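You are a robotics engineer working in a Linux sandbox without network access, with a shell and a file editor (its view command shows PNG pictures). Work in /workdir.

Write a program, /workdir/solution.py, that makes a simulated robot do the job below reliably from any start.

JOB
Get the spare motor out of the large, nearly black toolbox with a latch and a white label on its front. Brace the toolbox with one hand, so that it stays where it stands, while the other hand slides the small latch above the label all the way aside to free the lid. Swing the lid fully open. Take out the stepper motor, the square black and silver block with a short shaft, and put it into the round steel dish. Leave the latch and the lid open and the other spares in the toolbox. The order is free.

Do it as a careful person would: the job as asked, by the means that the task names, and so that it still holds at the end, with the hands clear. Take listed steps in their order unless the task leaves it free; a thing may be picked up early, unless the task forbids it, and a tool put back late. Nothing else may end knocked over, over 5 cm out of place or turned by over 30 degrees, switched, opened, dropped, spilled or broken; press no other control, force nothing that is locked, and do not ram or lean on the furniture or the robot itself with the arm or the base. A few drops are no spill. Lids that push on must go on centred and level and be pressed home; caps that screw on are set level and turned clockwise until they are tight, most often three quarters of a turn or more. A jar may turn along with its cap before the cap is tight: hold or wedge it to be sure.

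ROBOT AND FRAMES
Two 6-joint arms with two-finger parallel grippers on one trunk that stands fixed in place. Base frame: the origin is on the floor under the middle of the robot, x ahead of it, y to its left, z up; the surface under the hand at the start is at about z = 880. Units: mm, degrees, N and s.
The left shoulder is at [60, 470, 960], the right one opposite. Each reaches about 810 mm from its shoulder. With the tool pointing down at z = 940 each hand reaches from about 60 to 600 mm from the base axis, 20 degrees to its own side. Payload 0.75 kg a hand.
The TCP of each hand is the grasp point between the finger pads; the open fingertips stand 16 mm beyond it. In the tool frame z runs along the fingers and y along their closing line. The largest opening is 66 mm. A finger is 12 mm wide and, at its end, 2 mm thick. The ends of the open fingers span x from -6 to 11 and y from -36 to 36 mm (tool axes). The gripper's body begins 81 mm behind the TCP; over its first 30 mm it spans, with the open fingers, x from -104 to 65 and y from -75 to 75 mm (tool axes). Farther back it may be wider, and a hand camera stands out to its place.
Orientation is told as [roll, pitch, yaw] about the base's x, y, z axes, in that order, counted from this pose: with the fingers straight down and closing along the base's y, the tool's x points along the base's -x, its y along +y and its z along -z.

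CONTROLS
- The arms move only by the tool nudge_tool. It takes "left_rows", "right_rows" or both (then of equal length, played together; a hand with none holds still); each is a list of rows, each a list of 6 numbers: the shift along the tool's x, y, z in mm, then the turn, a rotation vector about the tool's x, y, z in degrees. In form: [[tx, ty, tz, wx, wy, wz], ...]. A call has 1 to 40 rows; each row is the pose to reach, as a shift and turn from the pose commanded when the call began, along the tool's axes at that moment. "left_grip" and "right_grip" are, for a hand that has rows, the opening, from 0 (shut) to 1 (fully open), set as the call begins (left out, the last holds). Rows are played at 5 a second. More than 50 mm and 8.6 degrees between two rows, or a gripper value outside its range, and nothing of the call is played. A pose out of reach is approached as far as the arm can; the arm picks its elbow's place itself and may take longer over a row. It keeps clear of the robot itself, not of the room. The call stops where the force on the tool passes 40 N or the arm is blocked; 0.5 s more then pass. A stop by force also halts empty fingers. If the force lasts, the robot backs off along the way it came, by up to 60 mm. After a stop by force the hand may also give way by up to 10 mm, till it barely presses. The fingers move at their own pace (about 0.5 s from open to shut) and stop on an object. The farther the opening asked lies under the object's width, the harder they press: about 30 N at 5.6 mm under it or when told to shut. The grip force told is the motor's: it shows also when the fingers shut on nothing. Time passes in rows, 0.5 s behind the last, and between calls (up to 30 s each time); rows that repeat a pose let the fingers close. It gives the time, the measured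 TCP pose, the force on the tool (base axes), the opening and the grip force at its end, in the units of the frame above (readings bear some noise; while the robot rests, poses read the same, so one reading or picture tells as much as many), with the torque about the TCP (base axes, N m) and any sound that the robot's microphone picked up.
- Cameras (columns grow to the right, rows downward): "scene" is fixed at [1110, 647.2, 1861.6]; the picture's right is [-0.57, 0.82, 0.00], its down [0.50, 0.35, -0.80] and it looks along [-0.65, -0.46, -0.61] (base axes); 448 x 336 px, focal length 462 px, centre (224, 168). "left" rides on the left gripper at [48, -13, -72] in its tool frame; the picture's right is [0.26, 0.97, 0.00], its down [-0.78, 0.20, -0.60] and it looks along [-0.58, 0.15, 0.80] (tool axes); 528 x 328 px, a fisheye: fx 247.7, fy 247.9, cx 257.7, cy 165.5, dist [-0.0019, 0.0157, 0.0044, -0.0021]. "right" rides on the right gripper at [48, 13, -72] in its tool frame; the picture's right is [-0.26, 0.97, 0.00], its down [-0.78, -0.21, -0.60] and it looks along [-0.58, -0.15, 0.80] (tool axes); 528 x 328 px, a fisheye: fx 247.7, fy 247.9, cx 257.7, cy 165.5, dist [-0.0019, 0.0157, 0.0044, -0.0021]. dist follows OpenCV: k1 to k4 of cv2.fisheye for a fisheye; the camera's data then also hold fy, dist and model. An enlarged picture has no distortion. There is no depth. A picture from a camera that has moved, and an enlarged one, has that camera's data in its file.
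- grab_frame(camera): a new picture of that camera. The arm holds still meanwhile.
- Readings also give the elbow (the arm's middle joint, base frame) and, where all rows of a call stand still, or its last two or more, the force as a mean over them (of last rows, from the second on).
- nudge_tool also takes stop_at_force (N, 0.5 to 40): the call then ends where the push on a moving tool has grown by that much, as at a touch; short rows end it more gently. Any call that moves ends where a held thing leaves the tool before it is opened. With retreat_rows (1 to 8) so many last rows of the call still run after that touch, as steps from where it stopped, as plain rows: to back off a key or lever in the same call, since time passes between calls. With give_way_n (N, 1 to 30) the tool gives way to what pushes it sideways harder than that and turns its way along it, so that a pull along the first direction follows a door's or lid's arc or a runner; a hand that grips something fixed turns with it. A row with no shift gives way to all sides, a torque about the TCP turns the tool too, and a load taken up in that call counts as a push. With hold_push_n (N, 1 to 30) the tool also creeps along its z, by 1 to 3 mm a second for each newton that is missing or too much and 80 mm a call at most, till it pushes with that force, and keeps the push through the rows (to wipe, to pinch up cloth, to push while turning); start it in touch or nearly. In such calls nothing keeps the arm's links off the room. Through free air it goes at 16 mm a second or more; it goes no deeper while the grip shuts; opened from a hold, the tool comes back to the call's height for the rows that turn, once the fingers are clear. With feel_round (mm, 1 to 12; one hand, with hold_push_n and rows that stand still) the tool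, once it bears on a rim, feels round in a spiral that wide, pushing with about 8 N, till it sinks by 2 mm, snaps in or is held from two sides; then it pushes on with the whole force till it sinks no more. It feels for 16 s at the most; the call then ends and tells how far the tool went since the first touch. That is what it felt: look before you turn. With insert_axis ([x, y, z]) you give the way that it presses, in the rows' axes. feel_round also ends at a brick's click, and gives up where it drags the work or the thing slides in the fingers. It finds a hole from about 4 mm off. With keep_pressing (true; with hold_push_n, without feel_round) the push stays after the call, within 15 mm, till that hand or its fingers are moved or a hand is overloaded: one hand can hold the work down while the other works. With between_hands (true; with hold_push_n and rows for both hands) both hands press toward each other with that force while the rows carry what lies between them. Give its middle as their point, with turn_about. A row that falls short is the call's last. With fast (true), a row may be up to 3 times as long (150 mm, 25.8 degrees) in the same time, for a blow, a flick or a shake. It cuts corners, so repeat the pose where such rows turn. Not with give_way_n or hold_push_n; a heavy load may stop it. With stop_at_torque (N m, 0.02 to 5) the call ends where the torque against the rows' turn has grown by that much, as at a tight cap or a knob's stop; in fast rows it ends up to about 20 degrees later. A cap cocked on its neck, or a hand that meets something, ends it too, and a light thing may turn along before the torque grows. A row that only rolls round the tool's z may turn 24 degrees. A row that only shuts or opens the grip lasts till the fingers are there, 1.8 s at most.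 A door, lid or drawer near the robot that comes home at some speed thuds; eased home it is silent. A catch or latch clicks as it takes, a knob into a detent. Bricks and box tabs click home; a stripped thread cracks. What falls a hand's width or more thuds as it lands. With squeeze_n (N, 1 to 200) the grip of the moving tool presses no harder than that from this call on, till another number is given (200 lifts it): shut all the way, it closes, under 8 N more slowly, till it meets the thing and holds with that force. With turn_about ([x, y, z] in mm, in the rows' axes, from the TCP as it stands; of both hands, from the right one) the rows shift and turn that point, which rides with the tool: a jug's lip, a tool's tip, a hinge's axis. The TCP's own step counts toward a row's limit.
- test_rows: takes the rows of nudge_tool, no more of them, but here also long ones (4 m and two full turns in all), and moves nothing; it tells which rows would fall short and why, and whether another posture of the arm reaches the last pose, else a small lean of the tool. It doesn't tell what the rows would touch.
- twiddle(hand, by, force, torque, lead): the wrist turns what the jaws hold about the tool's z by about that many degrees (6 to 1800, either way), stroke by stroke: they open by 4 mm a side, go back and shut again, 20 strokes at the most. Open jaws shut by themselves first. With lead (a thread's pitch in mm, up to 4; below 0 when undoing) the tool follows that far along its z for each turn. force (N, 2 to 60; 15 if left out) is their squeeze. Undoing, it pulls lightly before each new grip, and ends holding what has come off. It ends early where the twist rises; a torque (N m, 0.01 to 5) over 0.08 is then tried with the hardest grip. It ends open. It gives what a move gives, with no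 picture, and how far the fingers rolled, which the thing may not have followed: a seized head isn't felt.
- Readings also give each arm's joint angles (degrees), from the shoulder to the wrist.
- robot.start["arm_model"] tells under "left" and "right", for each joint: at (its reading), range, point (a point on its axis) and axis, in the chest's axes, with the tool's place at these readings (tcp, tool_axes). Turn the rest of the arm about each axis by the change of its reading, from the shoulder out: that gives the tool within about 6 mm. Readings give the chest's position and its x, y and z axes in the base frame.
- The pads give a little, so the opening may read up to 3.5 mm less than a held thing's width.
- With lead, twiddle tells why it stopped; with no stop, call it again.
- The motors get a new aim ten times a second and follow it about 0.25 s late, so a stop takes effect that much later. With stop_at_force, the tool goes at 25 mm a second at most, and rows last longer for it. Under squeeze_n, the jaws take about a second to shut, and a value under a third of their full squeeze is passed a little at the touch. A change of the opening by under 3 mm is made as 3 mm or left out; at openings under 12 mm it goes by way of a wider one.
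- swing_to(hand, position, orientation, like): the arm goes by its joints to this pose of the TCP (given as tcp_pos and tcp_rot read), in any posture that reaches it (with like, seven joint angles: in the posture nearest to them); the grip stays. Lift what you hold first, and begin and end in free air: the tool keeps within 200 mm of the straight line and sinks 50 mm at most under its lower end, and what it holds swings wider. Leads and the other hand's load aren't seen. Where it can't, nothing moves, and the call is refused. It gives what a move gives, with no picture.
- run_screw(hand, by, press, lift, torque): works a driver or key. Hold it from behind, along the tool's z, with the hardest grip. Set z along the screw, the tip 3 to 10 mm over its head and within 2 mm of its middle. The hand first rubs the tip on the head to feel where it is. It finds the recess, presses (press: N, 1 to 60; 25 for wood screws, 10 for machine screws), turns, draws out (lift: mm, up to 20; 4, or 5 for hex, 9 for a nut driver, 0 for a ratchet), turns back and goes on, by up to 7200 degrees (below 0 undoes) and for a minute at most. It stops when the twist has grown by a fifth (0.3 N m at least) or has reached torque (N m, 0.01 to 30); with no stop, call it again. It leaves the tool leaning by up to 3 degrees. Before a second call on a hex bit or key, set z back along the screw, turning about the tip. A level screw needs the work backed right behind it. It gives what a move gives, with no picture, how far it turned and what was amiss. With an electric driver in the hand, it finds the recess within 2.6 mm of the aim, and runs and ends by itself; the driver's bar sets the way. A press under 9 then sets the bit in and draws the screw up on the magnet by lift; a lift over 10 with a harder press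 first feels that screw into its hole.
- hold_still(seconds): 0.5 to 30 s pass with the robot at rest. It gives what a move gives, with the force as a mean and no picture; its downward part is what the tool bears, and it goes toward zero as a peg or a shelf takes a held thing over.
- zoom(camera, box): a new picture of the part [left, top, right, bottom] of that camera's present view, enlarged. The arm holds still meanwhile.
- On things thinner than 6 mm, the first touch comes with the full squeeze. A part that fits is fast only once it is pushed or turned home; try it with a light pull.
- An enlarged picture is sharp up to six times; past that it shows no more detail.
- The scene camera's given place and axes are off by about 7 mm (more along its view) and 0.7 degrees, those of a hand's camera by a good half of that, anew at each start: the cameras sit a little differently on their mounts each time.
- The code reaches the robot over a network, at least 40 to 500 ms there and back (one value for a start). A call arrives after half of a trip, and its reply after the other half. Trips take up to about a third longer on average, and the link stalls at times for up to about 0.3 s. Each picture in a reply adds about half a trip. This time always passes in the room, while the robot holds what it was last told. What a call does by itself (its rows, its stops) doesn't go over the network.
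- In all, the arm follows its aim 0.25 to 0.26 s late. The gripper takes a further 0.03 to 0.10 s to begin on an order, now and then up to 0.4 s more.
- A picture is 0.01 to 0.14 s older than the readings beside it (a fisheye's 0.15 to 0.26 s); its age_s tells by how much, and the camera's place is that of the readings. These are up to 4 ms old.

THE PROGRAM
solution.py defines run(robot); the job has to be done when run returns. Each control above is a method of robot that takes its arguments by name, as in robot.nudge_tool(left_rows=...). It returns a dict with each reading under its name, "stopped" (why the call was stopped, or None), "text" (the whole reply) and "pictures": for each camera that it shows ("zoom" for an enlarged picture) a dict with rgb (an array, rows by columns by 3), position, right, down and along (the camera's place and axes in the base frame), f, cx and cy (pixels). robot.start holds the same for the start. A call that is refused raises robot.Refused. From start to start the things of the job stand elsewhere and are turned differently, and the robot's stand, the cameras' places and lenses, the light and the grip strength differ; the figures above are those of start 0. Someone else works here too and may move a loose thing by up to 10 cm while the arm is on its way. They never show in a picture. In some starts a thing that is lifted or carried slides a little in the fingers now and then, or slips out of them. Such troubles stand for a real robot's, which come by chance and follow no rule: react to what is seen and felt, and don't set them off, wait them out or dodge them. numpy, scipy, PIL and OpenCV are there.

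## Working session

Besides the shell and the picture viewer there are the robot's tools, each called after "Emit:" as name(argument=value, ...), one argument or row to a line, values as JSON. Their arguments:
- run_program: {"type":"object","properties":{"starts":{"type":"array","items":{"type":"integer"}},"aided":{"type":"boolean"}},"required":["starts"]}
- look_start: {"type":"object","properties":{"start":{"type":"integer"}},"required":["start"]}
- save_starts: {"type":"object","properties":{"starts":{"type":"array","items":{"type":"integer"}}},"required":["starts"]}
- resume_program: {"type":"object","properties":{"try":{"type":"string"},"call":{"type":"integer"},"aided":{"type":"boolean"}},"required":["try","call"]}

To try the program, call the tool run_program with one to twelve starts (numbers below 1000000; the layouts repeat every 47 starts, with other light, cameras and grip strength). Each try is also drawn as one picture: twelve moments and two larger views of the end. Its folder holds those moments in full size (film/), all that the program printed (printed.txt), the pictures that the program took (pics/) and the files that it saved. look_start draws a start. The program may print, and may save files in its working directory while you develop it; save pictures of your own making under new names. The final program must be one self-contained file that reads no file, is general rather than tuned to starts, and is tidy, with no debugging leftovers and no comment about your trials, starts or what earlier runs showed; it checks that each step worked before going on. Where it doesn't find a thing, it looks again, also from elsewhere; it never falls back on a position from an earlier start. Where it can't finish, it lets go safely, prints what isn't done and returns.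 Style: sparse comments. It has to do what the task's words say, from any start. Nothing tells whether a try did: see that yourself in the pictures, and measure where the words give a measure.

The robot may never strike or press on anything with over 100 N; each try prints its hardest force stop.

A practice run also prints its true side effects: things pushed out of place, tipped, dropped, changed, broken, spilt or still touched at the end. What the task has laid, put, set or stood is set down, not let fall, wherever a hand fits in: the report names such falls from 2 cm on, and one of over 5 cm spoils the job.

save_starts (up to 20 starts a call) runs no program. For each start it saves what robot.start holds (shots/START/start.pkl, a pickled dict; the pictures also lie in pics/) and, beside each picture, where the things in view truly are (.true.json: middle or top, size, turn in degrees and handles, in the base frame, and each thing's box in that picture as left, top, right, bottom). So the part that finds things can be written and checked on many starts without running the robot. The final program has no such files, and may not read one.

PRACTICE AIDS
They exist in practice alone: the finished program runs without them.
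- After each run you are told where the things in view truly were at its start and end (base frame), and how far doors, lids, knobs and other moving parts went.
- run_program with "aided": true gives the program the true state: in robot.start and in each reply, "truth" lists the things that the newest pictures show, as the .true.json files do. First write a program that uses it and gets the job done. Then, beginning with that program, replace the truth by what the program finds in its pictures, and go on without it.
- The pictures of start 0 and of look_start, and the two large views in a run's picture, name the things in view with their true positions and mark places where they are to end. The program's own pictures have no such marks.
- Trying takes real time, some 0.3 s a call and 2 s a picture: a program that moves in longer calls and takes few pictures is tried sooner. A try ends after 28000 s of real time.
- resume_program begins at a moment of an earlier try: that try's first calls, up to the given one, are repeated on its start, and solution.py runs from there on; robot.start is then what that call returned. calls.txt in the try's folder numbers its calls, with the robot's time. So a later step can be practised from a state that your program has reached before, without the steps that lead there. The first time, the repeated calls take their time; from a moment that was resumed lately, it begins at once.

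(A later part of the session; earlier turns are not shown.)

```bash
cd /workdir; tail -n +150 runs/040_start139/out.txt; cat src/h_fetch.py src/i_main.py
```

```text
SURVEY box [419. -21.] 9 dish [321. 336.] lid 96.0
== seek
plan to get a view 2.2
  motor 0.56 90 [-204.9   15.9   22. ] -9
plan to get a view 2.3
  outline 0.72
  anchor right [8.8 4.4 6.3] [ 1.4 -0.6  0.2] 12 2
  motor 0.49 0 [-88.6 -83.7  36.4] 0
plan to get a view 2.6
  outline 0.79
  anchor right [-0.9  0.3 -2. ] [0.6 0.3 0.9] 10 2
  motor 0.68 0 [-16.4 -36.   39.2] 0
  body 0.69 [-16.1 -35.2  39. ]
plan to take the motor 14.2
== pick
pick right 58.0 (-80, 80, 0) 7.5
  outline 0.77
  anchor right [ 0.1  2.8 -0.8] [ 0.3 -0.1  0.1] 12 3
  motor 0.38 0 [-3.9 -4.  21.7] 0
  motor 0.37 0 [ -9.  -27.1  35.1] 0
Setback: the motor is not where it was
== survey
  sight right [0.8, 0.73, 0.72, 0.62, 0.65, 0.85] [123, 113, 109, 34, 36, 82] ([414.0, -37.0, 846.0], 8)
  sight left [0.62, 0.66, 0.48, 0.61, 0.72, 0.61] [62, 63, 4, 20, 55, 43] ([434.0, -10.0, 874.0], 11)
  label 1.0 2 lid 96.0
  dish right 0.71 [733.  78. 892.]
  dish left 0.64 [319. 335. 882.]
SURVEY box [418. -24.] 9 dish [733.  78.] lid 96.0
== seek
plan to get a view 2.0
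  motor 0.28 90 [-247.4  -14.4   17.8] -9
plan to get a view 2.3
  outline 0.75
  anchor right [7.1 2.2 6.4] [ 1.4 -0.7 -0.3] 10 2
  motor 0.48 0 [-88.8 -82.1  36.4] 0
plan to get a view 2.8
  outline 0.79
  anchor right [-1.3 -1.2 -2.5] [0.6 0.3 1. ] 7 2
  motor 0.66 0 [-16.4 -36.6  39.2] 0
  body 0.81 [-15.8 -34.   39. ]
plan to take the motor 14.6
== pick
pick right 58.0 (-82, 85, 0) 2.9
  outline 0.79
  anchor right [-0.6  2.2 -1.2] [-0.1  0.  -0.2] 7 2
  motor 0.43 0 [-8.2  8.9 17.8] 0
  motor 0.48 0 [-11.3 -35.7  24.3] 0
  shift [-4.7  1.  14.7] -0.9
REPLY right stopped in row 6 (right hand): the force on the tool passed its limit at 40 N (the readings are from after the stop); the commanded pose is now the measured one None 58.0 [-4.7 -6.6 -2.1]
Setback: stopped in row 6 (right hand): the force on the tool passed its limit at 40 N (the readings are from after the stop); the commanded pose is now the measured one
== survey
  sight right [0.76, 0.55, 0.53, 0.57, 0.64, 0.74] [104, 27, 6, -4, 10, 40] ([410.0, -46.0, 869.0], 9)
  sight left [0.85, 0.86, 0.66, 0.65, 0.67, 0.77] [145, 150, 35, 25, 27, 116] ([427.0, -14.0, 878.0], 11)
  label 0.6 2 lid 96.0
  dish right 0.29 [188. 443. 892.]
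  dish left 0.43 [321. 333. 879.]
  dish right 0.59 [752.  94. 881.]
  dish left 0.68 [335. 333. 872.]
  dish right 0.59 [740.  99. 898.]
  dish left 0.82 [328. 331. 878.]
SURVEY box [417. -19.] 10 dish [332. 332.] lid 96.0
== seek
plan to get a view 2.0
  motor 0.58 90 [-203.1   18.    24.4] -10
plan to get a view 3.4
  outline 0.82
  anchor right [1.2 8.6 4.6] [1.9 0.8 1.9] 10 3
  motor 0.4 0 [-22.1  73.   42. ] 0
plan to get a view 3.2
  outline 0.8
  anchor right [ 5.  -1.6  1.8] [-0.1 -1.2 -0.5] 12 2
  motor 0.39 0 [-14.8  36.   39.2] 1
plan to get a view 2.6
  motor 0.41 90 [-105.1  104.9   18.4] 0
plan to get a view 2.6
  motor 0.43 0 [-38.4 107.9  37. ] -10
plan to get a view 1.6
  motor 0.56 90 [-185.   223.2   15.5] -12
plan to get a view 1.7
  motor 0.37 90 [-208.5   50.3   17.7] -22
plan to get a view 2.5
  motor 0.5 90 [-209.4  -69.6    7. ] -10
Setback: did not find the motor
Not done: the motor is not in the dish


# ---------------------------------------------------------------- the motor's way to the dish

PINCH = np.array([2.5, 0, TIP_Z - 7])
SHAFT_GRIPS = ((1.0, 22.0, 12.0), (1.8, 16.0, 13.0), (3.0, 15.0, 15.5))  # cost, opening, height over the face
BODY_OPENING = 58.0


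class Grasp:
    """A way to take the motor. The fingers close level but for the cant, which the motor will follow."""

    def __init__(self, hand, motor, opening, point, azimuth, dip, roll, cant=0):
        self.hand, self.opening, self.dip, self.roll = hand, opening, dip, roll
        R = aimed(azimuth, dip, roll)
        self.pose = placed(R @ turn(cant * X), PINCH, point)
        self.held = inv(placed(R, PINCH, point)) @ motor

    def set_downs(self, place):
        """(cost, pose) of ways to stand the motor at this place."""
        for aside, lean in itertools.product((0, -25, 25, -55, 55), (0, 8, -8, -15, -22)):
            R = aimed(self.hand.bearing(place) + aside, self.dip + lean, self.roll)
            T = placed(R, apply(self.held, MOTOR_MIDDLE), place + (18 + 0.25 * abs(lean)) * Z)
            yield self.hand.effort([T, shifted(T, 30 * Z)]) + (lean / 9) ** 2 + (aside / 120) ** 2, T

    def raised(self, T, shift):
        T = shifted(T, shift)
        return self.hand.eased(T, apply(T @ self.held, MOTOR_MIDDLE))

    def way_back(self, T):
        back = shifted(T, -45 * T[:3, 2])
        return [back, self.hand.eased(shifted(back, 40 * Z), back[:3, 3])]


class Fetcher(Opener):
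    def __init__(self, robot):
        super().__init__(robot)
        self.motor = self.grasp = self.trace = None
        self.laid = False

    def middle(self):
        return apply(self.motor, MOTOR_MIDDLE)

    def top(self):
        """The frame of the motor's upper side."""
        return pose(turn(yaw_of(self.motor) * Z), self.middle() + 18 * Z)

    def in_box(self):
        return bool(distances([self.middle()], [block(self.box, *BODY)])[0] < 0)

    def in_dish(self):
        return np.linalg.norm((self.middle() - self.dish[:3, 3])[:2]) < DISH_RADIUS - 18

    # ---- finding it

    def floor(self, places):
        """The places, dropped onto the table or the floor of the toolbox or the dish."""
        places = np.array(places, float) * (1, 1, 0) + TABLE * Z
        boxed = distances(places + 44 * Z, [block(self.box, *BODY)]) < 0
        dished = np.linalg.norm(places - self.dish[:3, 3], axis=1) < DISH_RADIUS
        return places + (FLOOR * boxed + DISH_FLOOR * dished)[:, None] * Z

    def sight_motor(self, view, around, reach, fallen=False):
        """The motor near this place: in the stance it is known to have, else upright or, if it may have fallen,
        on a side or against the dish's wall."""
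        places = near(pose(p=around), reach, 3)
        floors = self.floor(places[np.abs(distances(places + 44 * Z, [block(self.box, *BODY)]) + 1) > 12])
        known = [] if self.motor is None else [self.motor]
        if known and lying(self.motor):
            quality, motor = find_lying(view, floors, yaw_of(self.motor) + np.array([-8, 0, 8]), tilt_of(self.motor))
        else:
            quality, motor = find_standing(view, floors, known)
        if fallen:
            bright = np.median(view.at(view.against_wood[0], apply(motor, 0.7 * face_edges(5)[:, 0]), 0)) > -0.5
            dished = floors[floors[:, 2] == TABLE + DISH_FLOOR]
            fits = [(quality * bright, motor)]
            for spots, tilt, doubt in ((floors, 90, 0.08), (dished, 65, 0.14), (dished, 35, 0.16)):
                if len(spots):
                    fit, on_side = find_lying(view, spots, range(0, 360, 15), tilt)
                    fits.append((fit - doubt, on_side))
            quality, motor = max(fits, key=lambda fit: fit[0])
        if DEBUG: print('  motor', round(quality, 2), round(tilt_of(motor)), apply(inv(self.box), motor[:3, 3]).round(1), round(wrap(yaw_of(motor) - yaw_of(self.box), 90)))
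        boxed_as_known = known and self.in_box() and gap(motor, self.motor)[0] < 20  # part of its face may mirror a dark wall
        if quality < (0.45 if boxed_as_known else 0.6):
            raise Lost("the motor is not where it was")
        return motor

    def look_into_box(self, x):
        points = apply(self.box, corners((x - 54, -60, 40), (x + 54, 64, 40)))
        eyes = [((dx / 70) ** 2 + (y / 70) ** 2 + ((z - 290) / 100) ** 2, apply(self.box, (x + dx, y, z)))
                for dx, y, z in grid((-50, 0, 50), (-80, -40, 0), (250, 310))]
        hand = self.take_viewpoint(points, eyes)
        self.fix_on_outline(hand)
        view = self.look(hand, points, 0.2)
        seen = self.sight_motor(view, apply(self.box, (x, 0, 0)), 85)
        rise = (TABLE + FLOOR + 36 - seen[2, 3]) * Z
        view.camera, seen = shifted(view.camera, rise), shifted(seen, rise)
        quality, box = fit_body(view, self.box, self.lid, seen[:3, 3])
        if DEBUG: print('  body', round(quality, 2), apply(inv(box), seen[:3, 3]).round(1))
        seen = self.box @ inv(box) @ seen if quality > 0.7 else seen
        self.motor = flat_pose(*seen[:2, 3], yaw_of(seen), TABLE + FLOOR + 36)

    def look_at_table(self, around, reach):
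        points = near(pose(p=around), reach / 2, reach / 2) + 20 * Z
        eyes = [((x * x + y * y) / 120 ** 2, np.r_[around[:2], TABLE] + (x, y, 290)) for x, y in grid((-120, -60, 0), (-120, -60, 0, 60, 120))]
        hand = self.take_viewpoint(points, eyes)
        if np.linalg.norm((around - self.dish[:3, 3])[:2]) < DISH_RADIUS + 30:
            self.fix_on_dish(hand)
        view = self.look(hand, points, 0.6)
        seen = self.sight_motor(view, around, reach, fallen=True)
        middle, tilt = apply(seen, MOTOR_MIDDLE), tilt_of(seen) * lying(seen)
        self.motor = resting(view.on_level(view.project(middle), self.floor([middle])[0, 2] + middle_height(tilt)), yaw_of(seen), tilt)

    def seek(self):
        """Look for the motor where it was last, then in the toolbox and farther around."""
        if DEBUG: stage('seek')
        looks = [(self.look_into_box, x) for x in (-58, 55)]
        if self.trace is not None:
            outside = distances([np.r_[self.trace[:2], TABLE + 44]], [block(self.box, *BODY)])[0]
            looks = looks if outside < 100 else []
            looks.insert(2 * (outside < 0), (self.look_at_table, self.trace, 110))
            looks += [(self.look_at_table, self.trace + 130 * heading(a), 110) for a in range(0, 360, 72)]
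        for look, *where in looks:
            try:
                return look(*where)
            except Stopped:
                raise
            except Failed:
                continue
        raise Lost("did not find the motor")

    # ---- planning

    def grasps(self, hand):
        """(cost, grasp) by the shaft or by the body. The ends of a lying motor are taken above its shaft."""
        straight, cants = hand.bearing(self.middle()), (0, -6, 6, -12, 12)
        if lying(self.motor):
            ways = [(BODY_OPENING, self.middle() + (3 if a % 180 else 12) * Z, yaw_of(self.motor) + a, cant, 0 if a % 180 else 1.5)
                    for a, cant in itertools.product((90, 270) if leaning(self.motor) else range(0, 360, 90), cants)]
        else:
            ways = [(BODY_OPENING, self.middle(), yaw_of(self.motor) + a, 0, 0) for a in range(0, 360, 90)]
            ways += [(opening, apply(self.motor, height * Z), straight + aside, cant, cost)
                     for (cost, opening, height), aside, cant in itertools.product(SHAFT_GRIPS, range(-90, 91, 10), cants)]
        for dip, roll, (opening, point, azimuth, cant, cost) in itertools.product(range(90, 44, -5), (0, 180), ways):
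            yield cost + ((90 - dip) / 32) ** 2 + (cant / 9) ** 2, Grasp(hand, self.motor, opening, point, azimuth, dip, roll, cant)

    def over_motor(self, grasp, height):
        """A pose for looking at the motor, with the fingertips about so far above it."""
        distance, top = 88 + height / -grasp.pose[2, 2], self.top()[:3, 3]
        return grasp.hand.eased(placed(grasp.pose[:3, :3], np.array([48 - 0.24 * distance, 0, distance - 72]), top), top)

    def pick_poses(self, grasp):
        """Two poses to look from, the last before the grasp, and those of the lift."""
        T, inward = grasp.pose, np.zeros(3)
        if self.in_box():
            inward = np.r_[0.3 * (apply(self.box, (math.copysign(58, apply(inv(self.box), self.middle())[0]), 0, 0)) - self.middle())[:2], 0]
        return [self.over_motor(grasp, 125), self.over_motor(grasp, 70), shifted(T, -28 * T[:3, 2]),
                shifted(T, 16 * Z), grasp.raised(T, 45 * Z + inward), grasp.raised(T, 80 * Z + inward), grasp.raised(T, 112 * Z + inward)]

    def dish_spots(self):
        return [(0, self.dish[:3, 3] + DISH_FLOOR * Z)]

    def bare_spots(self):
        """(cost, place) of bare spots on the table that the left hand reaches."""
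        spots = grid(np.arange(280, 560, 30), np.arange(-200, 370, 30), [TABLE])
        patch = near(pose(), 55, 11) - TABLE * Z
        wood = np.max([view.at(view.woody, spots[:, None] + patch, 0) for view in self.views], 0).mean(1)
        room = distances(spots + 20 * Z, self.box_blocks() + self.around())
        far = np.linalg.norm((spots - self.left.shoulder)[:, :2], axis=1)
        costs = [tight(r, 55, 130) + 30 * (1 - w) + (max(0, f - 540) / 70) ** 2 for w, r, f in zip(wood, room, far)]
        return [(cost, spot) for cost, spot in zip(costs, spots) if cost < 9]

    def put_options(self, grasp, places):
        """The ways to stand the motor at these (cost, place) pairs, and how to reckon their further cost."""
        hand, things = grasp.hand, grown(self.box_blocks() + self.around(), 15)

        def further(T):
            back = grasp.way_back(T)
            if any(hand.posture(step) is None for step in back):
                return math.inf
            room = min(hand.room([T], things, grasp.opening, behind=55), 12 + hand.room(back, things, grasp.opening, behind=55))
            return tight(room, 3, 30) + 0.1 * hand.effort([T, *(grasp.raised(T, z * Z) for z in (50, 85))])

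        return [(cost + more, T) for cost, place in places for more, T in grasp.set_downs(place)], further

    def plan_put(self, grasp, places):
        return self.cheapest(*self.put_options(grasp, places), "to set the motor down")

    def plan_pick(self):
        spots = [(cost + 2.5, spot) for cost, spot in self.bare_spots()]
        things = (grown(self.box_blocks(hollow=True), 12 * (not self.in_box())) + BACKDROP
                  + grown(self.dish_blocks(hollow=True), 12 * (not self.in_dish())))
        face = apply(self.top(), face_edges(5)[:, 0])
        onward = {}

        def further(grasp):
            hand = grasp.hand
            cost = tight(hand.room([grasp.pose], things, grasp.opening), 1, 10)
            if cost == math.inf:
                return cost
            poses = self.pick_poses(grasp)
            if hand.effort(poses) == math.inf:
                return math.inf
            stance = (hand, grasp.dip, grasp.roll)
            if stance not in onward:
                places = [(c, spot + 20 * heading(hand.bearing(spot))) for c, spot in self.dish_spots()]
                places += [(c, spot) for c, spot in spots if hand is self.right and np.linalg.norm(spot - hand.shoulder) < 760]
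                onward[stance] = least_costly(*self.put_options(grasp, places))[0]
            hidden = sum(weight * blocked((T @ hand.camera)[:3, 3], face, things, 1).mean() for T, weight in zip(poses, (0.3, 1)))
            return (cost + 0.5 * hand.effort(poses) + onward[stance] + 5 * hidden + gap(poses[1], grasp.pose)[1] / 12
                    + tight(hand.room(poses[2:], things, grasp.opening), 1, 6) + tight(hand.room(poses[:2], things, OPEN), 5, 18))

        options = [(cost + 0.5 * hand.effort([grasp.pose]), grasp) for hand in self.hands for cost, grasp in self.grasps(hand)]
        return self.cheapest(options, further, "to take the motor")

    # ---- taking and carrying it

    def fix_on_motor(self, hand, reach):
        view = self.look(hand, apply(self.top(), corners((-reach, -reach, 0), (reach, reach, 0))), 0.3 + 0.2 * lying(self.motor))
        eye = view.camera[:3, 3]
        for low, high in WALLS:
            if blocked(eye, apply(self.top(), 1.4 * face_edges(3)[:, 0]), [block(self.box, low, high)], 1).any():
                view.hide(apply(self.box, corners(low, high)), 2 * view.scale(self.middle()))
        seen = self.sight_motor(view, self.middle(), reach)
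        twist = wrap(yaw_of(self.motor) - yaw_of(seen), 90)
        if DEBUG: print('  shift', (self.motor - seen)[:3, 3].round(1), round(twist, 1))
        if abs(twist) > 10:
            raise Lost("the motor is turned")
        hand.locate(placed(turn(twist * Z), seen[:3, 3], self.motor[:3, 3]) @ hand.tool)

    def pick(self):
        try:
            grasp = self.plan_pick()
        except NoWay:
            self.laid = self.in_dish()
            raise
        hand = grasp.hand
        if DEBUG: stage('pick'); print('pick', hand.name, grasp.opening, describe(grasp.pose[:3, :3]), round(hand.room([grasp.pose], self.box_blocks(True), grasp.opening), 1))
        far, close, before, *lift = self.pick_poses(grasp)
        self.park(hand.partner)
        self.go(hand, far)
        if self.in_box():
            with contextlib.suppress(Lost):
                self.fix_on_outline(hand)
        with contextlib.suppress(*[Lost] * self.in_box()):
            self.fix_on_motor(hand, 45)
        hand.settle(close, 2.5, 10)
        self.fix_on_motor(hand, 27)
        hand.grip(grasp.opening)
        self.retreat = hand, [before, close]
        hand.settle(before, 1.2, 6)
        hand.settle(blend(before, grasp.pose, 0.6), 1.2, 4)
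        hand.move(grasp.pose, pace=3, load=0)
        if DEBUG: print('  at grasp', (hand.tool - grasp.pose)[:3, 3].round(1))
        self.grasp, self.laid, hand.cargo = grasp, False, apply(grasp.held, MOTOR_HULL)
        hand.grip(0.0, 5)
        if DEBUG: print('  width', hand.width)
        self.check_hold()
        self.retreat = hand, lift
        hand.move(lift[0], pace=7, load=0)
        self.retreat = hand, lift[-1:]
        hand.move(*lift[1:], pace=12, load=0)
        self.retreat = None

    def check_hold(self):
        hand = self.grasp.hand
        if not (hand.width > 25 if self.grasp.opening == BODY_OPENING else 1 < hand.width < 10):
            raise Lost("the motor is not in the fingers")
        self.motor = hand.tool @ self.grasp.held
        self.trace = self.middle()

    def fix_on_dish(self, hand):
        view = self.look(hand, apply(self.dish, circle(DISH_RADIUS, DISH_HEIGHT, 8)[:, 0]), 0.45)
        view.hide(apply(self.box, corners(BODY[0], LID[1])))
        quality, seen = find_dish(view, near(self.dish, 130, 6))
        if DEBUG: print('  dish', round(quality, 2), seen is not None and (seen - self.dish)[:3, 3].round())
        if quality < 0.35:
            raise Lost("the dish is not where it was")
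        self.dish = flat_pose(*seen[:2, 3], 0)

    def set_down(self, target):
        hand = self.grasp.hand
        self.retreat = hand, [self.grasp.raised(target, 75 * Z)]
        hand.move(self.grasp.raised(target, 50 * Z), shifted(target, 28 * Z), pace=12, load=0)
        self.check_hold()
        self.laid = True
        if not hand.touch_down(target, 25) or hand.tool[2, 3] > target[2, 3] + 20:
            raise Lost("the motor does not come to rest where it should")
        if DEBUG: print('  down', (hand.tool - target)[:3, 3].round(1), hand.width)
        self.check_hold()
        hand.hold(hand.q)
        self.retreat = hand, self.grasp.way_back(hand.tool)
        self.let_go()
        self.withdraw()

    def let_go(self):
        hand, opening = self.grasp.hand, self.grasp.opening
        self.motor, self.grasp, hand.cargo = None, None, hand.cargo[:0]
        hand.grip(opening)

    def put_at(self, target):
        hand = self.grasp.hand
        if DEBUG: print('put', describe(target[:3, :3]), target[:3, 3].round())
        self.go(hand, self.grasp.raised(target, 75 * Z))
        self.set_down(target)
        self.park(hand)

    def put_aside(self):
        self.put_at(self.plan_put(self.grasp, self.bare_spots()))

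    def put(self):
        """Stand the motor in the dish, or, where this hand cannot, on the table for the other one."""
        grasp, hand = self.grasp, self.grasp.hand
        if DEBUG: stage('put')
        self.check_hold()
        try:
            self.go(hand, grasp.raised(self.plan_put(grasp, self.dish_spots()), 85 * Z))
            self.check_hold()
            self.fix_on_dish(hand)
            target = self.plan_put(grasp, self.dish_spots())
        except NoWay:
            self.setbacks += 1
            self.put_aside()
        else:
            self.put_at(target)


# ---------------------------------------------------------------- the job

LID_ANGLES = [LID_OPEN, 80, 62, 44, 22, 0]
SETBACKS, STEPS = 10, 60


class Job(Fetcher):
    def __init__(self, robot):
        super().__init__(robot)
        self.surveyed = self.opened = False

    def undone(self):
        states = {"the latch is not aside": self.unlatched, "the lid is not fully open": self.opened,
                  "the motor is not in the dish": self.laid and self.motor is not None and self.in_dish()}
        return [text for text, done in states.items() if not done]

    def take_stock(self):
        if DEBUG: stage('survey')
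        for hand in self.hands:
            self.calibrate(hand)
        self.survey(LID_ANGLES if self.lid_tries else [0])
        self.unlatched &= self.lid > 0 or not self.lid_tries
        self.surveyed, self.opened = True, self.lid == LID_OPEN
        if DEBUG: check(self)

    def step(self):
        if self.grasp:
            self.put()
        elif not self.surveyed:
            self.take_stock()
        elif not self.unlatched:
            self.slide_latch()
        elif not self.opened:
            self.open_lid()
            self.take_stock()
            if not self.opened:
                raise Failed("the lid did not come fully open")
        elif self.motor is None:
            self.seek()
        else:
            self.pick()

    def recover(self):
        """Set the motor down if it is held, get clear of things, and forget what may have changed."""
        self.surveyed = False
        if self.grasp:
            hand = self.grasp.hand
            hand.hold(hand.q)
            try:
                self.check_hold()
            except Lost:
                self.trace = apply(hand.tool @ self.grasp.held, MOTOR_MIDDLE)
                self.let_go()
        self.withdraw()
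        if self.grasp:
            self.put_aside()
        self.motor = None
        for hand in self.hands:
            self.park(hand)

    def work(self):
        troubles = (Failed, self.robot.Refused)
        for _ in range(STEPS):
            if self.surveyed and not self.undone() or self.setbacks > SETBACKS:
                break
            try:
                self.step()
            except troubles as trouble:
                print("Setback:", trouble)
                self.setbacks += 1
                for _ in range(3):
                    with contextlib.suppress(*troubles):
                        self.recover()
                        break
        if self.grasp:
            with contextlib.suppress(*troubles):
                self.put_aside()
        for hand in self.hands:
            with contextlib.suppress(*troubles):
                self.park(hand)
        print("Not done: " + "; ".join(self.undone()) if self.undone() else "Done: the toolbox is open and the motor is in the dish.")


def run(robot):
    Job(robot).work()
```

View /workdir/runs/040_start139/film.png

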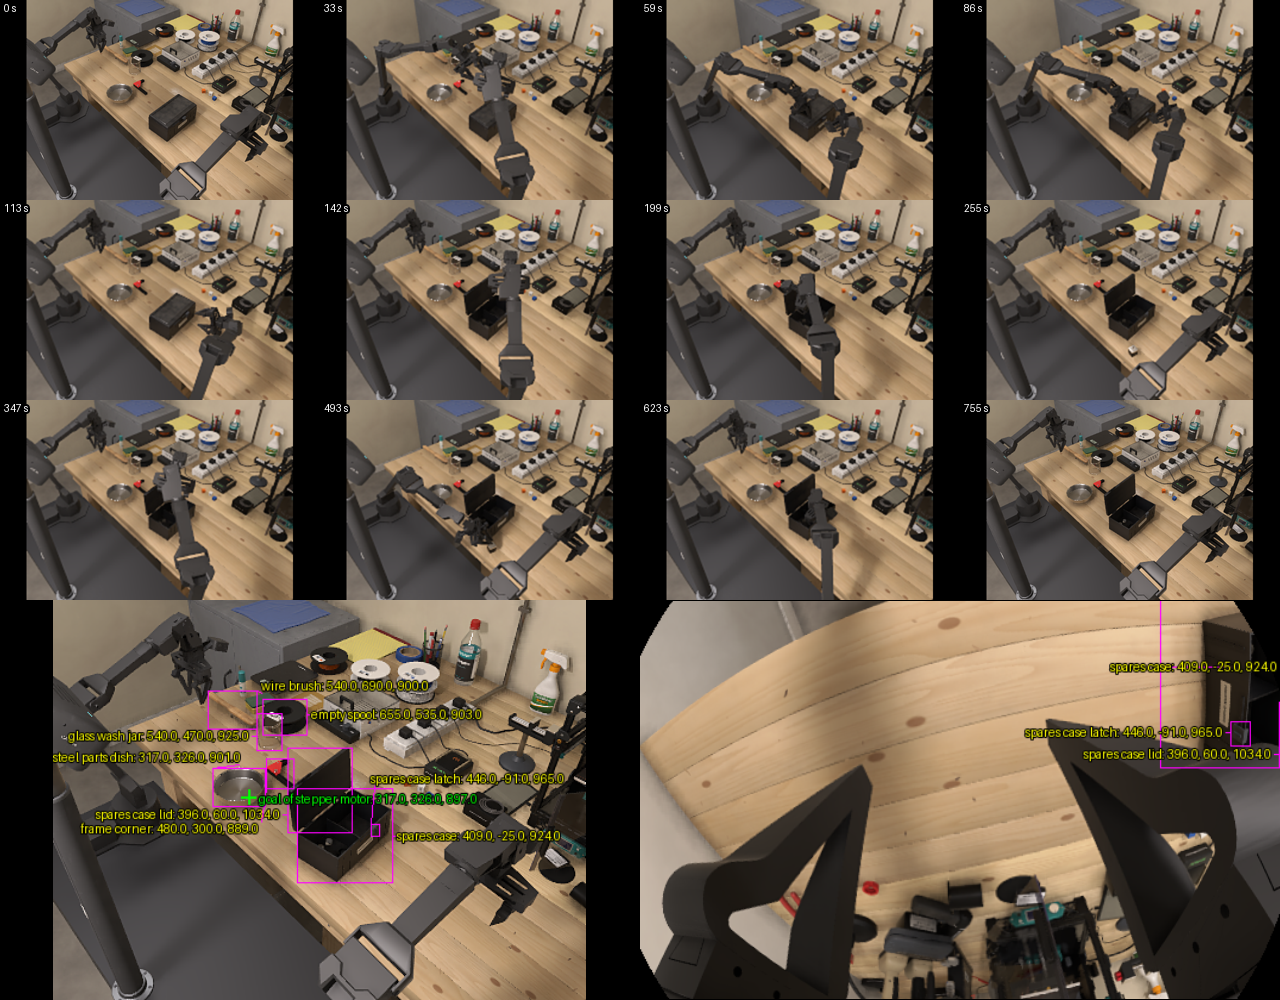

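```bash
cd /workdir; cat src/a_geom.py src/b_arm.py src/d_hand.py
```

```text
"""Open the toolbox and put its stepper motor into the steel dish. Units: mm, degrees, N."""
import contextlib
import functools
import itertools
import math

import cv2
import numpy as np
from scipy.optimize import least_squares
from scipy.spatial.transform import Rotation

TABLE = 880.0
X, Y, Z = np.eye(3)


class Failed(Exception):
    pass


class Stopped(Failed):
    pass


class Lost(Failed):
    pass


class NoWay(Failed):
    pass


# ---------------------------------------------------------------- geometry

def unit(v):
    v = np.asarray(v, float)
    return v / np.linalg.norm(v, axis=-1, keepdims=True)


def turn(rotvec):
    return cv2.Rodrigues(np.radians(np.asarray(rotvec, float)))[0]


def rotvec(R):
    return Rotation.from_matrix(R).as_rotvec(degrees=True)


def pose(R=np.eye(3), p=(0, 0, 0)):
    T = np.eye(4)
    T[:3, :3], T[:3, 3] = R, p
    return T


def flat_pose(x, y, yaw, z=TABLE):
    return pose(turn(yaw * Z), (x, y, z))


def yaw_of(T):
    return math.degrees(math.atan2(T[1, 0], T[0, 0]))


def wrap(angle, period=360):
    return (angle + period / 2) % period - period / 2


def inv(T):
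    return pose(T[:3, :3].T, -T[:3, :3].T @ T[:3, 3])


def apply(T, points):
    return np.asarray(points, float) @ T[:3, :3].T + T[:3, 3]


def shifted(T, shift):
    return pose(T[:3, :3], T[:3, 3] + shift)


def blend(A, B, t):
    R = turn(t * rotvec(B[:3, :3] @ A[:3, :3].T)) @ A[:3, :3]
    return pose(R, (1 - t) * A[:3, 3] + t * B[:3, 3])


def gap(A, B):
    return np.linalg.norm(A[:3, 3] - B[:3, 3]), np.linalg.norm(rotvec(A[:3, :3].T @ B[:3, :3]))


def heading(azimuth):
    return np.array([math.cos(math.radians(azimuth)), math.sin(math.radians(azimuth)), 0.0])


def aimed(azimuth, dip, roll=0.0):
    """Tool axes for fingers that point along an azimuth, dipped below level; at roll 0 they close level."""
    return turn(azimuth * Z) @ turn((90 + dip) * Y) @ turn(roll * Z)


def placed(R, tool_point, at):
    return pose(R, np.asarray(at, float) - R @ tool_point)


def grid(*axes):
    return np.array(list(itertools.product(*axes)), float)


def corners(low, high):
    return grid(*zip(low, high))


def block(T, low, high):
    """An obstacle: a cuboid in the frame T."""
    low, high = np.asarray(low, float), np.asarray(high, float)
    return inv(T @ pose(p=(low + high) / 2)), (high - low) / 2


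def grown(blocks, by):
    return [(frame, half + by) for frame, half in blocks]


def distances(points, blocks):
    least = np.full(len(points), np.inf)
    for frame, half in blocks:
        d = np.abs(apply(frame, points)) - half
        least = np.minimum(least, np.linalg.norm(np.maximum(d, 0), axis=1) + np.minimum(d.max(1), 0))
    return least


def blocked(eye, points, blocks, beyond=np.inf):
    """Whether the rays from the eye through these points meet a block; beyond=1 ends them at the points."""
    hit = np.zeros(len(points), bool)
    for frame, half in blocks:
        start = apply(frame, eye)
        way = apply(frame, points) - start + 1e-9
        ends = np.stack([(-half - start) / way, (half - start) / way])
        hit |= np.maximum(ends.min(0).max(1), 0) < np.minimum(ends.max(0).min(1), beyond)
    return hit

# ---------------------------------------------------------------- arms

UPPER_ARM, UPPER_BEND, FOREARM, HAND = math.hypot(60, 300), math.atan2(60, 300), 300.0, 200.0
JOINT_LOW = np.array([-175, -104, 2, -175, -105, -175.0])
JOINT_HIGH = np.array([175, 70, 178, 175, 126, 175.0])
FRICTION = np.array([0.16, 1.05, 0.46, 0.18, 0.27, 0.18])
STIFFNESS = np.array([2.8, 3.8, 6.5, 0.9, 1.8, 0.15])  # N m a degree
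READ_FRICTION = np.array([0.55, 0.7, 3.8])  # N m
WOBBLE = np.array([0.15, 0.3, 0.2, 0.3, 0.3, 0.4])
TOOL_DOWN = np.diag([-1.0, 1.0, -1.0])
OPEN = 66.0


def rot_z(a):
    c, s = math.cos(a), math.sin(a)
    return np.array([[c, -s, 0], [s, c, 0], [0, 0, 1]])


def rot_y(a):
    c, s = math.cos(a), math.sin(a)
    return np.array([[c, 0, s], [0, 1, 0], [-s, 0, c]])


def awkward(q):
    """Cost of a posture: near a joint's limit, a stretched elbow or a straight wrist."""
    if q is None:
        return math.inf
    room = np.minimum(q - JOINT_LOW, JOINT_HIGH - q).min()
    if room < 6 or q[2] < 26 or q[4] < 11:
        return math.inf
    return sum(max(0.0, over) ** 2 for over in ((20 - room) / 10, (58 - q[2]) / 14, (35 - q[4]) / 12, (abs(q[3]) - 110) / 40))


class Linkage:
    """Kinematics of one arm; side is 1 for the right arm and -1 for its mirror image."""

    def __init__(self, side):
        self.side = side
        self.shoulder = np.array([60.0, -470.0 * side, 960.0])

    def links(self, q):
        q = np.radians(q)
        waist = rot_z(self.side * q[0])
        elbow = self.shoulder + UPPER_ARM * (waist @ rot_y(q[1] + UPPER_BEND))[:, 2]
        fore = waist @ rot_y(q[1] + q[2])
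        wrist = elbow + FOREARM * fore[:, 2]
        R = fore @ rot_z(self.side * q[3]) @ rot_y(q[4]) @ rot_z(self.side * q[5])
        return elbow, wrist, pose(R, wrist + HAND * R[:, 2])

    def fk(self, q):
        return self.links(q)[2]

    def ik(self, T, near=None):
        """Joint angles for a tool pose, elbow up, or None where it is too far."""
        w = T[:3, 3] - HAND * T[:3, 2] - self.shoulder
        c = (w @ w - UPPER_ARM ** 2 - FOREARM ** 2) / (2 * UPPER_ARM * FOREARM)
        if abs(c) > 1:
            return None
        waist, bend = math.atan2(w[1], w[0]), math.acos(c)
        lean = math.atan2(math.hypot(w[0], w[1]), w[2]) - math.atan2(FOREARM * math.sin(bend), UPPER_ARM + FOREARM * c)
        M = (rot_z(waist) @ rot_y(lean + bend)).T @ T[:3, :3]
        pitch = math.acos(max(-1, min(1, M[2, 2])))
        both = [np.degrees([self.side * waist, lean - UPPER_BEND, bend + UPPER_BEND,
                            self.side * math.atan2(k * M[1, 2], k * M[0, 2]), k * pitch,
                            self.side * math.atan2(k * M[2, 1], -k * M[2, 0])]) for k in (1, -1)]
        return both[0] if near is None else min(both, key=lambda q: np.abs(wrap(q - near)[3:5]).sum())

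    def bearing(self, point):
        return math.degrees(math.atan2(point[1] - self.shoulder[1], point[0] - self.shoulder[0]))

    def sag(self, q):
        """How far each joint hangs from its command, friction aside."""
        elbow, wrist, T = self.links(q)
        out = heading(self.side * q[0])
        e, w, t = (out @ (p - self.shoulder) / 1000 for p in (elbow, wrist, T[:3, 3]))
        return np.array([0, 3.6 * e + 1.2 * (t - w) + 0.82, 0.3, 0, 0.7 * (t - w), 0])

    def levers(self, q, point):
        """Metres that this point of the tool moves for a radian of each joint."""
        at = apply(self.fk(q), point)
        return np.array([apply(self.fk(q + d), point) - at for d in 0.01 * np.eye(6)]) / math.radians(0.01) / 1000

    def give(self, q, point):
        """Degrees that each joint gives way for a newton at this point of the tool."""
        return self.levers(q, point) / STIFFNESS[:, None]

    def drag(self, q, direction):
        """The push that friction adds to the force reading while the tool moves this way."""
        levers = self.levers(q, np.zeros(3))[:3]
        return np.linalg.solve(levers, READ_FRICTION * np.sign(np.linalg.solve(levers.T, direction)))


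class Arm(Linkage):
    """One arm, steered in true coordinates, with its sag and joint friction allowed for."""

    def __init__(self, robot, name):
        super().__init__(1 if name == "right" else -1)
        self.robot, self.name, self.partner = robot, name, None
        self.bias, self.friction, self.lead = np.zeros(6), FRICTION.copy(), np.zeros(6)
        self.error_place, self.error_turn = np.eye(4), np.eye(3)
        self.read(robot.start)
        self.aim = self.reading
        self.opening = OPEN

    def read(self, reply):
        R = Rotation.from_euler("xyz", reply[self.name + "_tcp_rot"], degrees=True).as_matrix() @ TOOL_DOWN
        self.reading = pose(R, reply[self.name + "_tcp_pos"])
        joints = np.delete(np.array(reply[self.name + "_joint angles"], float), 2)
        q = self.ik(self.reading, joints)
        self.q = joints if q is None or np.abs(q - joints).max() > 3 else q
        self.width = reply[self.name + "_width"]
        self.force = np.array(reply[self.name + "_ft_force"], float)

    @property
    def tool(self):
        return self.as_true(self.reading)

    def locate(self, tool):
        """Take the tool's true pose from a picture. A part of its error in heading is the whole arm's, and turns its moves."""
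        self.error_turn = tool[:3, :3] @ self.reading[:3, :3].T
        self.error_place = placed(turn(rotvec(self.error_turn) * (0.25, 0.25, 0.6)), self.reading[:3, 3], tool[:3, 3])

    def as_true(self, T):
        return pose(self.error_turn @ T[:3, :3], apply(self.error_place, T[:3, 3]))

    def as_read(self, T):
        return pose(self.error_turn.T @ T[:3, :3], (T[:3, 3] - self.error_place[:3, 3]) @ self.error_place[:3, :3])

    def posture(self, T):
        return self.ik(self.as_read(T))

    def effort(self, poses):
        postures = [self.posture(T) for T in poses]
        worst = max(map(awkward, postures))
        return worst if worst == math.inf or np.abs(np.diff(postures, axis=0)).max(initial=0) < 150 else math.inf

    def eased(self, T, pivot):
        """The pose, leant back toward the shoulder about a point as far as the arm needs."""
        axis = np.cross(heading(self.bearing(pivot)), Z)
        leant = {angle: placed(turn(angle * axis), pivot, pivot) @ T for angle in range(0, 41, 4)}
        return leant[min(leant, key=lambda angle: self.effort([leant[angle]]) + (angle / 9) ** 2)]

    def felt(self, point, direction):
        """How hard this point of the tool pushes along a direction, from how far the joints are held back."""
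        held = wrap(self.ik(self.aim, self.q) - self.q) + self.sag(self.q) - self.bias - self.lead * self.friction
        give = self.give(self.q, point) @ direction / WOBBLE
        return give @ (held / WOBBLE) / (give @ give)

    def play(self, aims, **options):
        """Send commanded poses as rows."""
        for first in range(0, len(aims), 40):
            part = aims[first:first + 40]
            steps = [inv(self.aim) @ T for T in part]
            rows = [[float(v) for v in (*S[:3, 3], *rotvec(S[:3, :3]))] for S in steps]
            reply = self.robot.nudge_tool(**{self.name + "_rows": rows, self.name + "_grip": self.opening / OPEN}, **options)
            self.read(reply)
            self.partner.read(reply)
            self.aim = part[-1]
            if DEBUG: log(self, reply)
            if reply["stopped"]:
                self.aim, self.partner.aim = self.reading, self.partner.reading
                raise Stopped(reply["stopped"])

    def send(self, path):
        """Command these joint positions, one a row where a row can take it."""
        aims, last = [], self.aim
        for q in path:
            T = self.fk(np.clip(q, np.maximum(JOINT_LOW, [-180, -180, 17, -180, -180, -180]) + 1, JOINT_HIGH - 1))
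            far, angle = gap(last, T)
            n = int(max(far / 48, angle / 8.2)) + 1
            aims += [blend(last, T, (k + 1) / n) for k in range(n)]
            last = T
        self.play(aims)

    def hold(self, q, load=0):
        self.lead = np.zeros(6)
        self.send([q - self.sag(q) + self.bias + load] * 2)

    def drive(self, path, load=None):
        """Follow joint positions, leading each joint by its friction.
        In touch with something, a load is given; in free air, the miss at the end corrects the model."""
        led, first = [], self.q
        for before, q in zip([first, *path], path):
            self.lead = np.clip(self.lead + (q - before) / 0.06, -1, 1)
            led.append(q - self.sag(q) + self.lead * self.friction + self.bias + (0 if load is None else load))
        self.send(led)
        if load is None:
            miss = np.clip(path[-1] - self.q, -1, 1)
            telling = (np.abs(self.lead) == 1) & ((miss * self.lead > 0) | ((self.q - first) * self.lead > 0.1))
            self.bias = np.clip(self.bias + 0.5 * miss * telling, -2, 2)
            self.friction = np.clip(self.friction + 0.2 * miss * telling * self.lead, 0.5 * FRICTION, 1.5 * FRICTION)

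    def line(self, targets, pace):
        """Joint positions along straight lines through true poses; pace is mm a row."""
        path, last, q = [], self.reading, self.q
        for target in targets:
            target = self.as_read(target)
            far, angle = gap(last, target)
            n = int(max(far / pace, angle / min(6.0, pace / 2))) + 1
            for k in range(n):
                q = self.ik(blend(last, target, (k + 1) / n), q)
                if q is None or (q < JOINT_LOW).any() or (q > JOINT_HIGH).any():
                    raise NoWay(f"the {self.name} hand cannot reach")
                path.append(q)
            last = target
        return path

    def move(self, *targets, pace=15.0, load=None):
        self.drive(self.line(targets, pace), load)

    def settle(self, target, within=1.5, pace=15.0):
        """Move through free air, and correct until the reading is on the target."""
        for _ in range(4):
            self.move(target, pace=pace)
            if DEBUG>1: print('   settle', (self.tool - target)[:3, 3].round(1))
            if gap(self.tool, target)[0] < within:
                break

    def touch_down(self, target, spare):
        """Sink in short steps, from above the target to at most so far below it, until something bears the tool."""
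        self.move(shifted(target, 24 * Z))
        self.move(shifted(target, 12 * Z), pace=6)
        heights = [self.tool[2, 3]]
        for rise in np.arange(8, -spare - 8, -4):
            self.move(shifted(target, rise * Z), pace=5, load=0)
            heights.append(self.tool[2, 3])
            if DEBUG>1: print('   touch', rise, (self.tool - target)[:3, 3].round(1))
            if len(heights) > 2 and heights[-3] - heights[-1] < 3 and heights[-1] - target[2, 3] - rise > 5:
                return True
        return False

    def grip(self, opening, rows=3, **options):
        self.opening = opening
        self.play([self.aim] * rows, **options)


# ---------------------------------------------------------------- hands

TIP_X, TIP_Z = 3.75, 16.0
TIP = np.array([TIP_X, 0, TIP_Z])
HAND_PARTS = (((-22, -75, -103), (22, 75, -72)), ((-32, -75, -101), (32, 75, -88)), ((-110, -25, -140), (-35, 25, -96)),
              ((38, -23, -92), (65, 23, -72)), ((-35, -35, -215), (35, 35, -103)))
LINK_RADIUS = 40.0
PARKED = np.array([0, -19, 91, 0, 109, 0.0])


def finger_section(back, side, opening=OPEN):
    """Corners of a finger's cross-section, so far behind its tip."""
    low, high = -1.3 - 0.339 * back, 8.8 + 0.205 * back + 0.4 * min(max(back - 50, 0), 20)
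    inner, outer = opening / 2 + 0.09 * back, opening / 2 + min(1.6 + 0.424 * back, 27)
    return np.array([[x, side * y, TIP_Z - back] for x, y in ((low, inner), (high, inner), (high, outer), (low, outer))])


def finger_outline():
    parts = []
    for side in (-1, 1):
        tip, base = finger_section(0, side), finger_section(24, side)
        parts += [edge(tip[0], base[0], -X, 14), edge(tip[0], tip[1], Z, 10), edge(tip[2], base[2], X, 14)]
    return np.concatenate(parts)


def finger_hulls(opening):
    return [np.r_[finger_section(a, side, opening), finger_section(b, side, opening)]
            for side in (-1, 1) for a, b in ((0, 50), (50, 70), (70, 80))]


@functools.lru_cache(None)
def hand_points(opening):
    points = [finger_section(back, side, opening) for side in (-1, 1) for back in range(0, 89, 4)]
    for low, high in HAND_PARTS:
        lattice = grid(*(np.linspace(a, b, int((b - a) / 18) + 2) for a, b in zip(low, high)))
        points.append(lattice[((lattice == low) | (lattice == high)).any(1)])
    return np.concatenate(points)


class Hand(Arm):
    """An arm with its gripper's shape and its camera."""

    def __init__(self, robot, name):
        super().__init__(robot, name)
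        self.lens = robot.start["pictures"][name]
        self.camera = self.mount = inv(self.reading) @ camera_pose(self.lens)
        self.calibrated, self.cargo = False, np.zeros((0, 3))
        free = np.zeros(self.lens["rgb"].shape[:2], np.uint8)
        free[1:-1, 20:-20] = 255
        for hull in finger_hulls(OPEN):
            between = np.concatenate([a + t * (hull - a) for a in hull for t in (0, 0.5)])
            cv2.fillConvexPoly(free, cv2.convexHull(pixel(self.lens, apply(inv(self.camera), between)).astype(np.int32)), 0)
        self.field = cv2.distanceTransform(free, cv2.DIST_L2, 3)

    def blocks(self, q=None):
        """The arm as obstacles."""
        elbow, wrist, T = self.links(self.q if q is None else q)
        T, r = self.as_true(T), LINK_RADIUS
        reach = self.opening / 2
        parts = [block(T, low, high) for low, high in HAND_PARTS]
        parts += [block(T, (-14, -reach - 16, -20), (16, reach + 16, 16)), block(T, (-28, -reach - 27, -72), (31, reach + 27, -20))]
        for a, b in ((self.shoulder, elbow), (elbow, wrist)):
            along = unit(b - a)
            across = unit(np.cross(along, Z + 1e-3 * X))
            parts.append(block(pose(np.column_stack([along, across, np.cross(along, across)]), a), (-r, -r, -r), (310 + r, r, r)))
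        return parts

    def clearance(self, q, obstacles, opening=None, behind=None):
        """Least distance from the obstacles and the table of the arm and its cargo, or of what lies behind the tips."""
        elbow, wrist, T = self.links(q)
        points = np.r_[hand_points(round(self.opening if opening is None else opening)), self.cargo]
        points = apply(self.as_true(T), points if behind is None else points[points[:, 2] < TIP_Z - behind])
        spine = elbow + np.linspace(0, 1, 9)[:, None] * (wrist - elbow)
        points, radius = np.r_[points, spine], np.r_[np.zeros(len(points)), np.full(len(spine), LINK_RADIUS)]
        return (np.minimum(distances(points, obstacles), points[:, 2] - TABLE) - radius).min()

    def room(self, poses, obstacles, opening=None, behind=None):
        return min(self.clearance(self.posture(T), obstacles, opening, behind) for T in poses)

    def swing(self, a, b, pace):
        """Joint positions from a to b, eased at both ends."""
        far = sum(gap(self.fk(a + t * (b - a)), self.fk(a + (t + 0.25) * (b - a)))[0] for t in (0, 0.25, 0.5, 0.75))
        n = int(1.5 * max(far, 6 * np.abs(b - a).max()) / pace) + 2
        return [a + (b - a) * t * t * (3 - 2 * t) for t in np.arange(1, n + 1) / n]

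    def routes(self, start, goal):
        """Lists of postures to go by: none, raised ones, the parked one, and last some drawn by lot."""
        up, lot = np.array([0, -1, 0.25, 0, 0, 0]), np.random.default_rng(0)
        for a, b in sorted(itertools.product((0, 12, 25, 45), repeat=2), key=sum):
            yield [start + a * up] * (a > 0) + [goal + b * up] * (b > 0)
        for a in (12, 25):
            yield [start + a * up, PARKED, goal + a * up]
        for _ in range(25):
            yield [np.clip(q + lot.uniform((-15, -45, -15, 0, -20, 0), (15, 0, 25, 0, 20, 0)), JOINT_LOW + 20, JOINT_HIGH - 5) for q in (start, goal)]

    def travel(self, goal, obstacles, pace=40.0):
        """Go to a posture through free air. Near its ends, a path need only have about as much room as they have."""
        ends = [(self.clearance(q, obstacles), self.fk(q)[:3, 3]) for q in (self.q, goal)]
        best, to_beat = None, 10
        for k, route in enumerate(self.routes(self.q, goal)):
            stops = [self.q, *route, goal]
            path = [q for a, b in zip(stops, stops[1:]) for q in self.swing(a, b, pace)]
            rooms, tips = np.array([self.clearance(q, obstacles) for q in path]), np.array([self.fk(q)[:3, 3] for q in path])
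            needed = np.min([room - 2 + 0.2 * np.linalg.norm(tips - tip, axis=1) for room, tip in ends], 0)
            room = (rooms + np.maximum(0, 18 - needed))[rooms < needed].min(initial=50)
            if room > to_beat:
                best, to_beat = path, room + 4
            if to_beat > (48 if k < 17 else 22):
                break
        if best is None:
            raise NoWay(f"the {self.name} hand finds no free way")
        self.drive(best)

    def hide_from(self, view):
        for frame, half in self.blocks():
            points = apply(inv(frame), corners(-half, half))
            if (apply(inv(view.camera), points)[:, 2] > 20).all():
                view.hide(points)

    def sees(self, tool, points):
        """How far inside the camera's free field, in pixels, the points lie with the tool at this pose."""
        uv = pixel(self.lens, apply(inv(tool @ self.camera), points))
        u, v = np.clip(uv, 0, np.array(self.field.shape[::-1]) - 1).astype(int).T
        return self.field[v, u].min(0)

    def look(self, points, margin=0.15, hide=True):
        """An enlarged picture of these points."""
        uv = pixel(self.lens, apply(inv(self.tool @ self.camera), points))
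        size = np.array(self.lens["rgb"].shape[1::-1])
        middle, half = (uv.max(0) + uv.min(0)) / 2, np.maximum(np.ptp(uv, axis=0) * (0.5 + margin), 44)
        low = np.clip(middle - half, 0, size - 88)
        high = np.clip(middle + half, low + 88, size)
        reply = self.robot.zoom(camera=self.name, box=[float(v) for v in (*low, *high)])
        picture = reply["pictures"]["zoom"]
        self.reading = camera_pose(picture) @ inv(self.mount)
        self.q = self.ik(self.reading, self.q)
        view = View(picture, self.tool @ self.camera)
        for hull in (finger_hulls(self.width) + [self.cargo] * bool(len(self.cargo))) * hide:
            view.hide(apply(self.tool, hull), 3 + view.f / 150)
        if DEBUG: keep(self, view, reply)
        return view

    def look_around(self):
        return self.look(apply(self.tool @ self.camera, [[-200, -70, 100], [200, 70, 100]]), 0)

    def calibrate(self):
        """Find where the camera sits on its mount from the open fingertips, seen against the table."""
        outline = finger_outline()
        view = self.look(apply(self.tool, outline[:, 0]), 0.2, hide=False)
        view.camera = self.camera
        uv, normal = view.normals(outline)
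        guesses = grid(range(-10, 11), range(-10, 11), range(-10, 11, 2)) @ self.camera[:3, :3].T
        uv = view.project(outline[::2, 0] - guesses[:, None])
        step = view.sample(view.tone, uv + 4 * normal[::2]) - view.sample(view.tone, uv - 4 * normal[::2])
        start = np.r_[guesses[np.clip(step, -0.3, 0.6).sum(1).argmax()], 0, 0, 0]
        x, _, good = fit_edges(view, lambda x: moved(self.camera @ inv(nudged(self.camera, x)), outline),
                               start, [5, 5, 5, 0.1, 0.1, 0.1], (8, 4, 2), 0.3)
        if DEBUG: print('calib', self.name, x[:3].round(1), good.reshape(2, -1).mean(1))
        if good.reshape(2, -1).mean(1).min() > 0.85:
            self.camera, self.calibrated = nudged(self.camera, x), True
```

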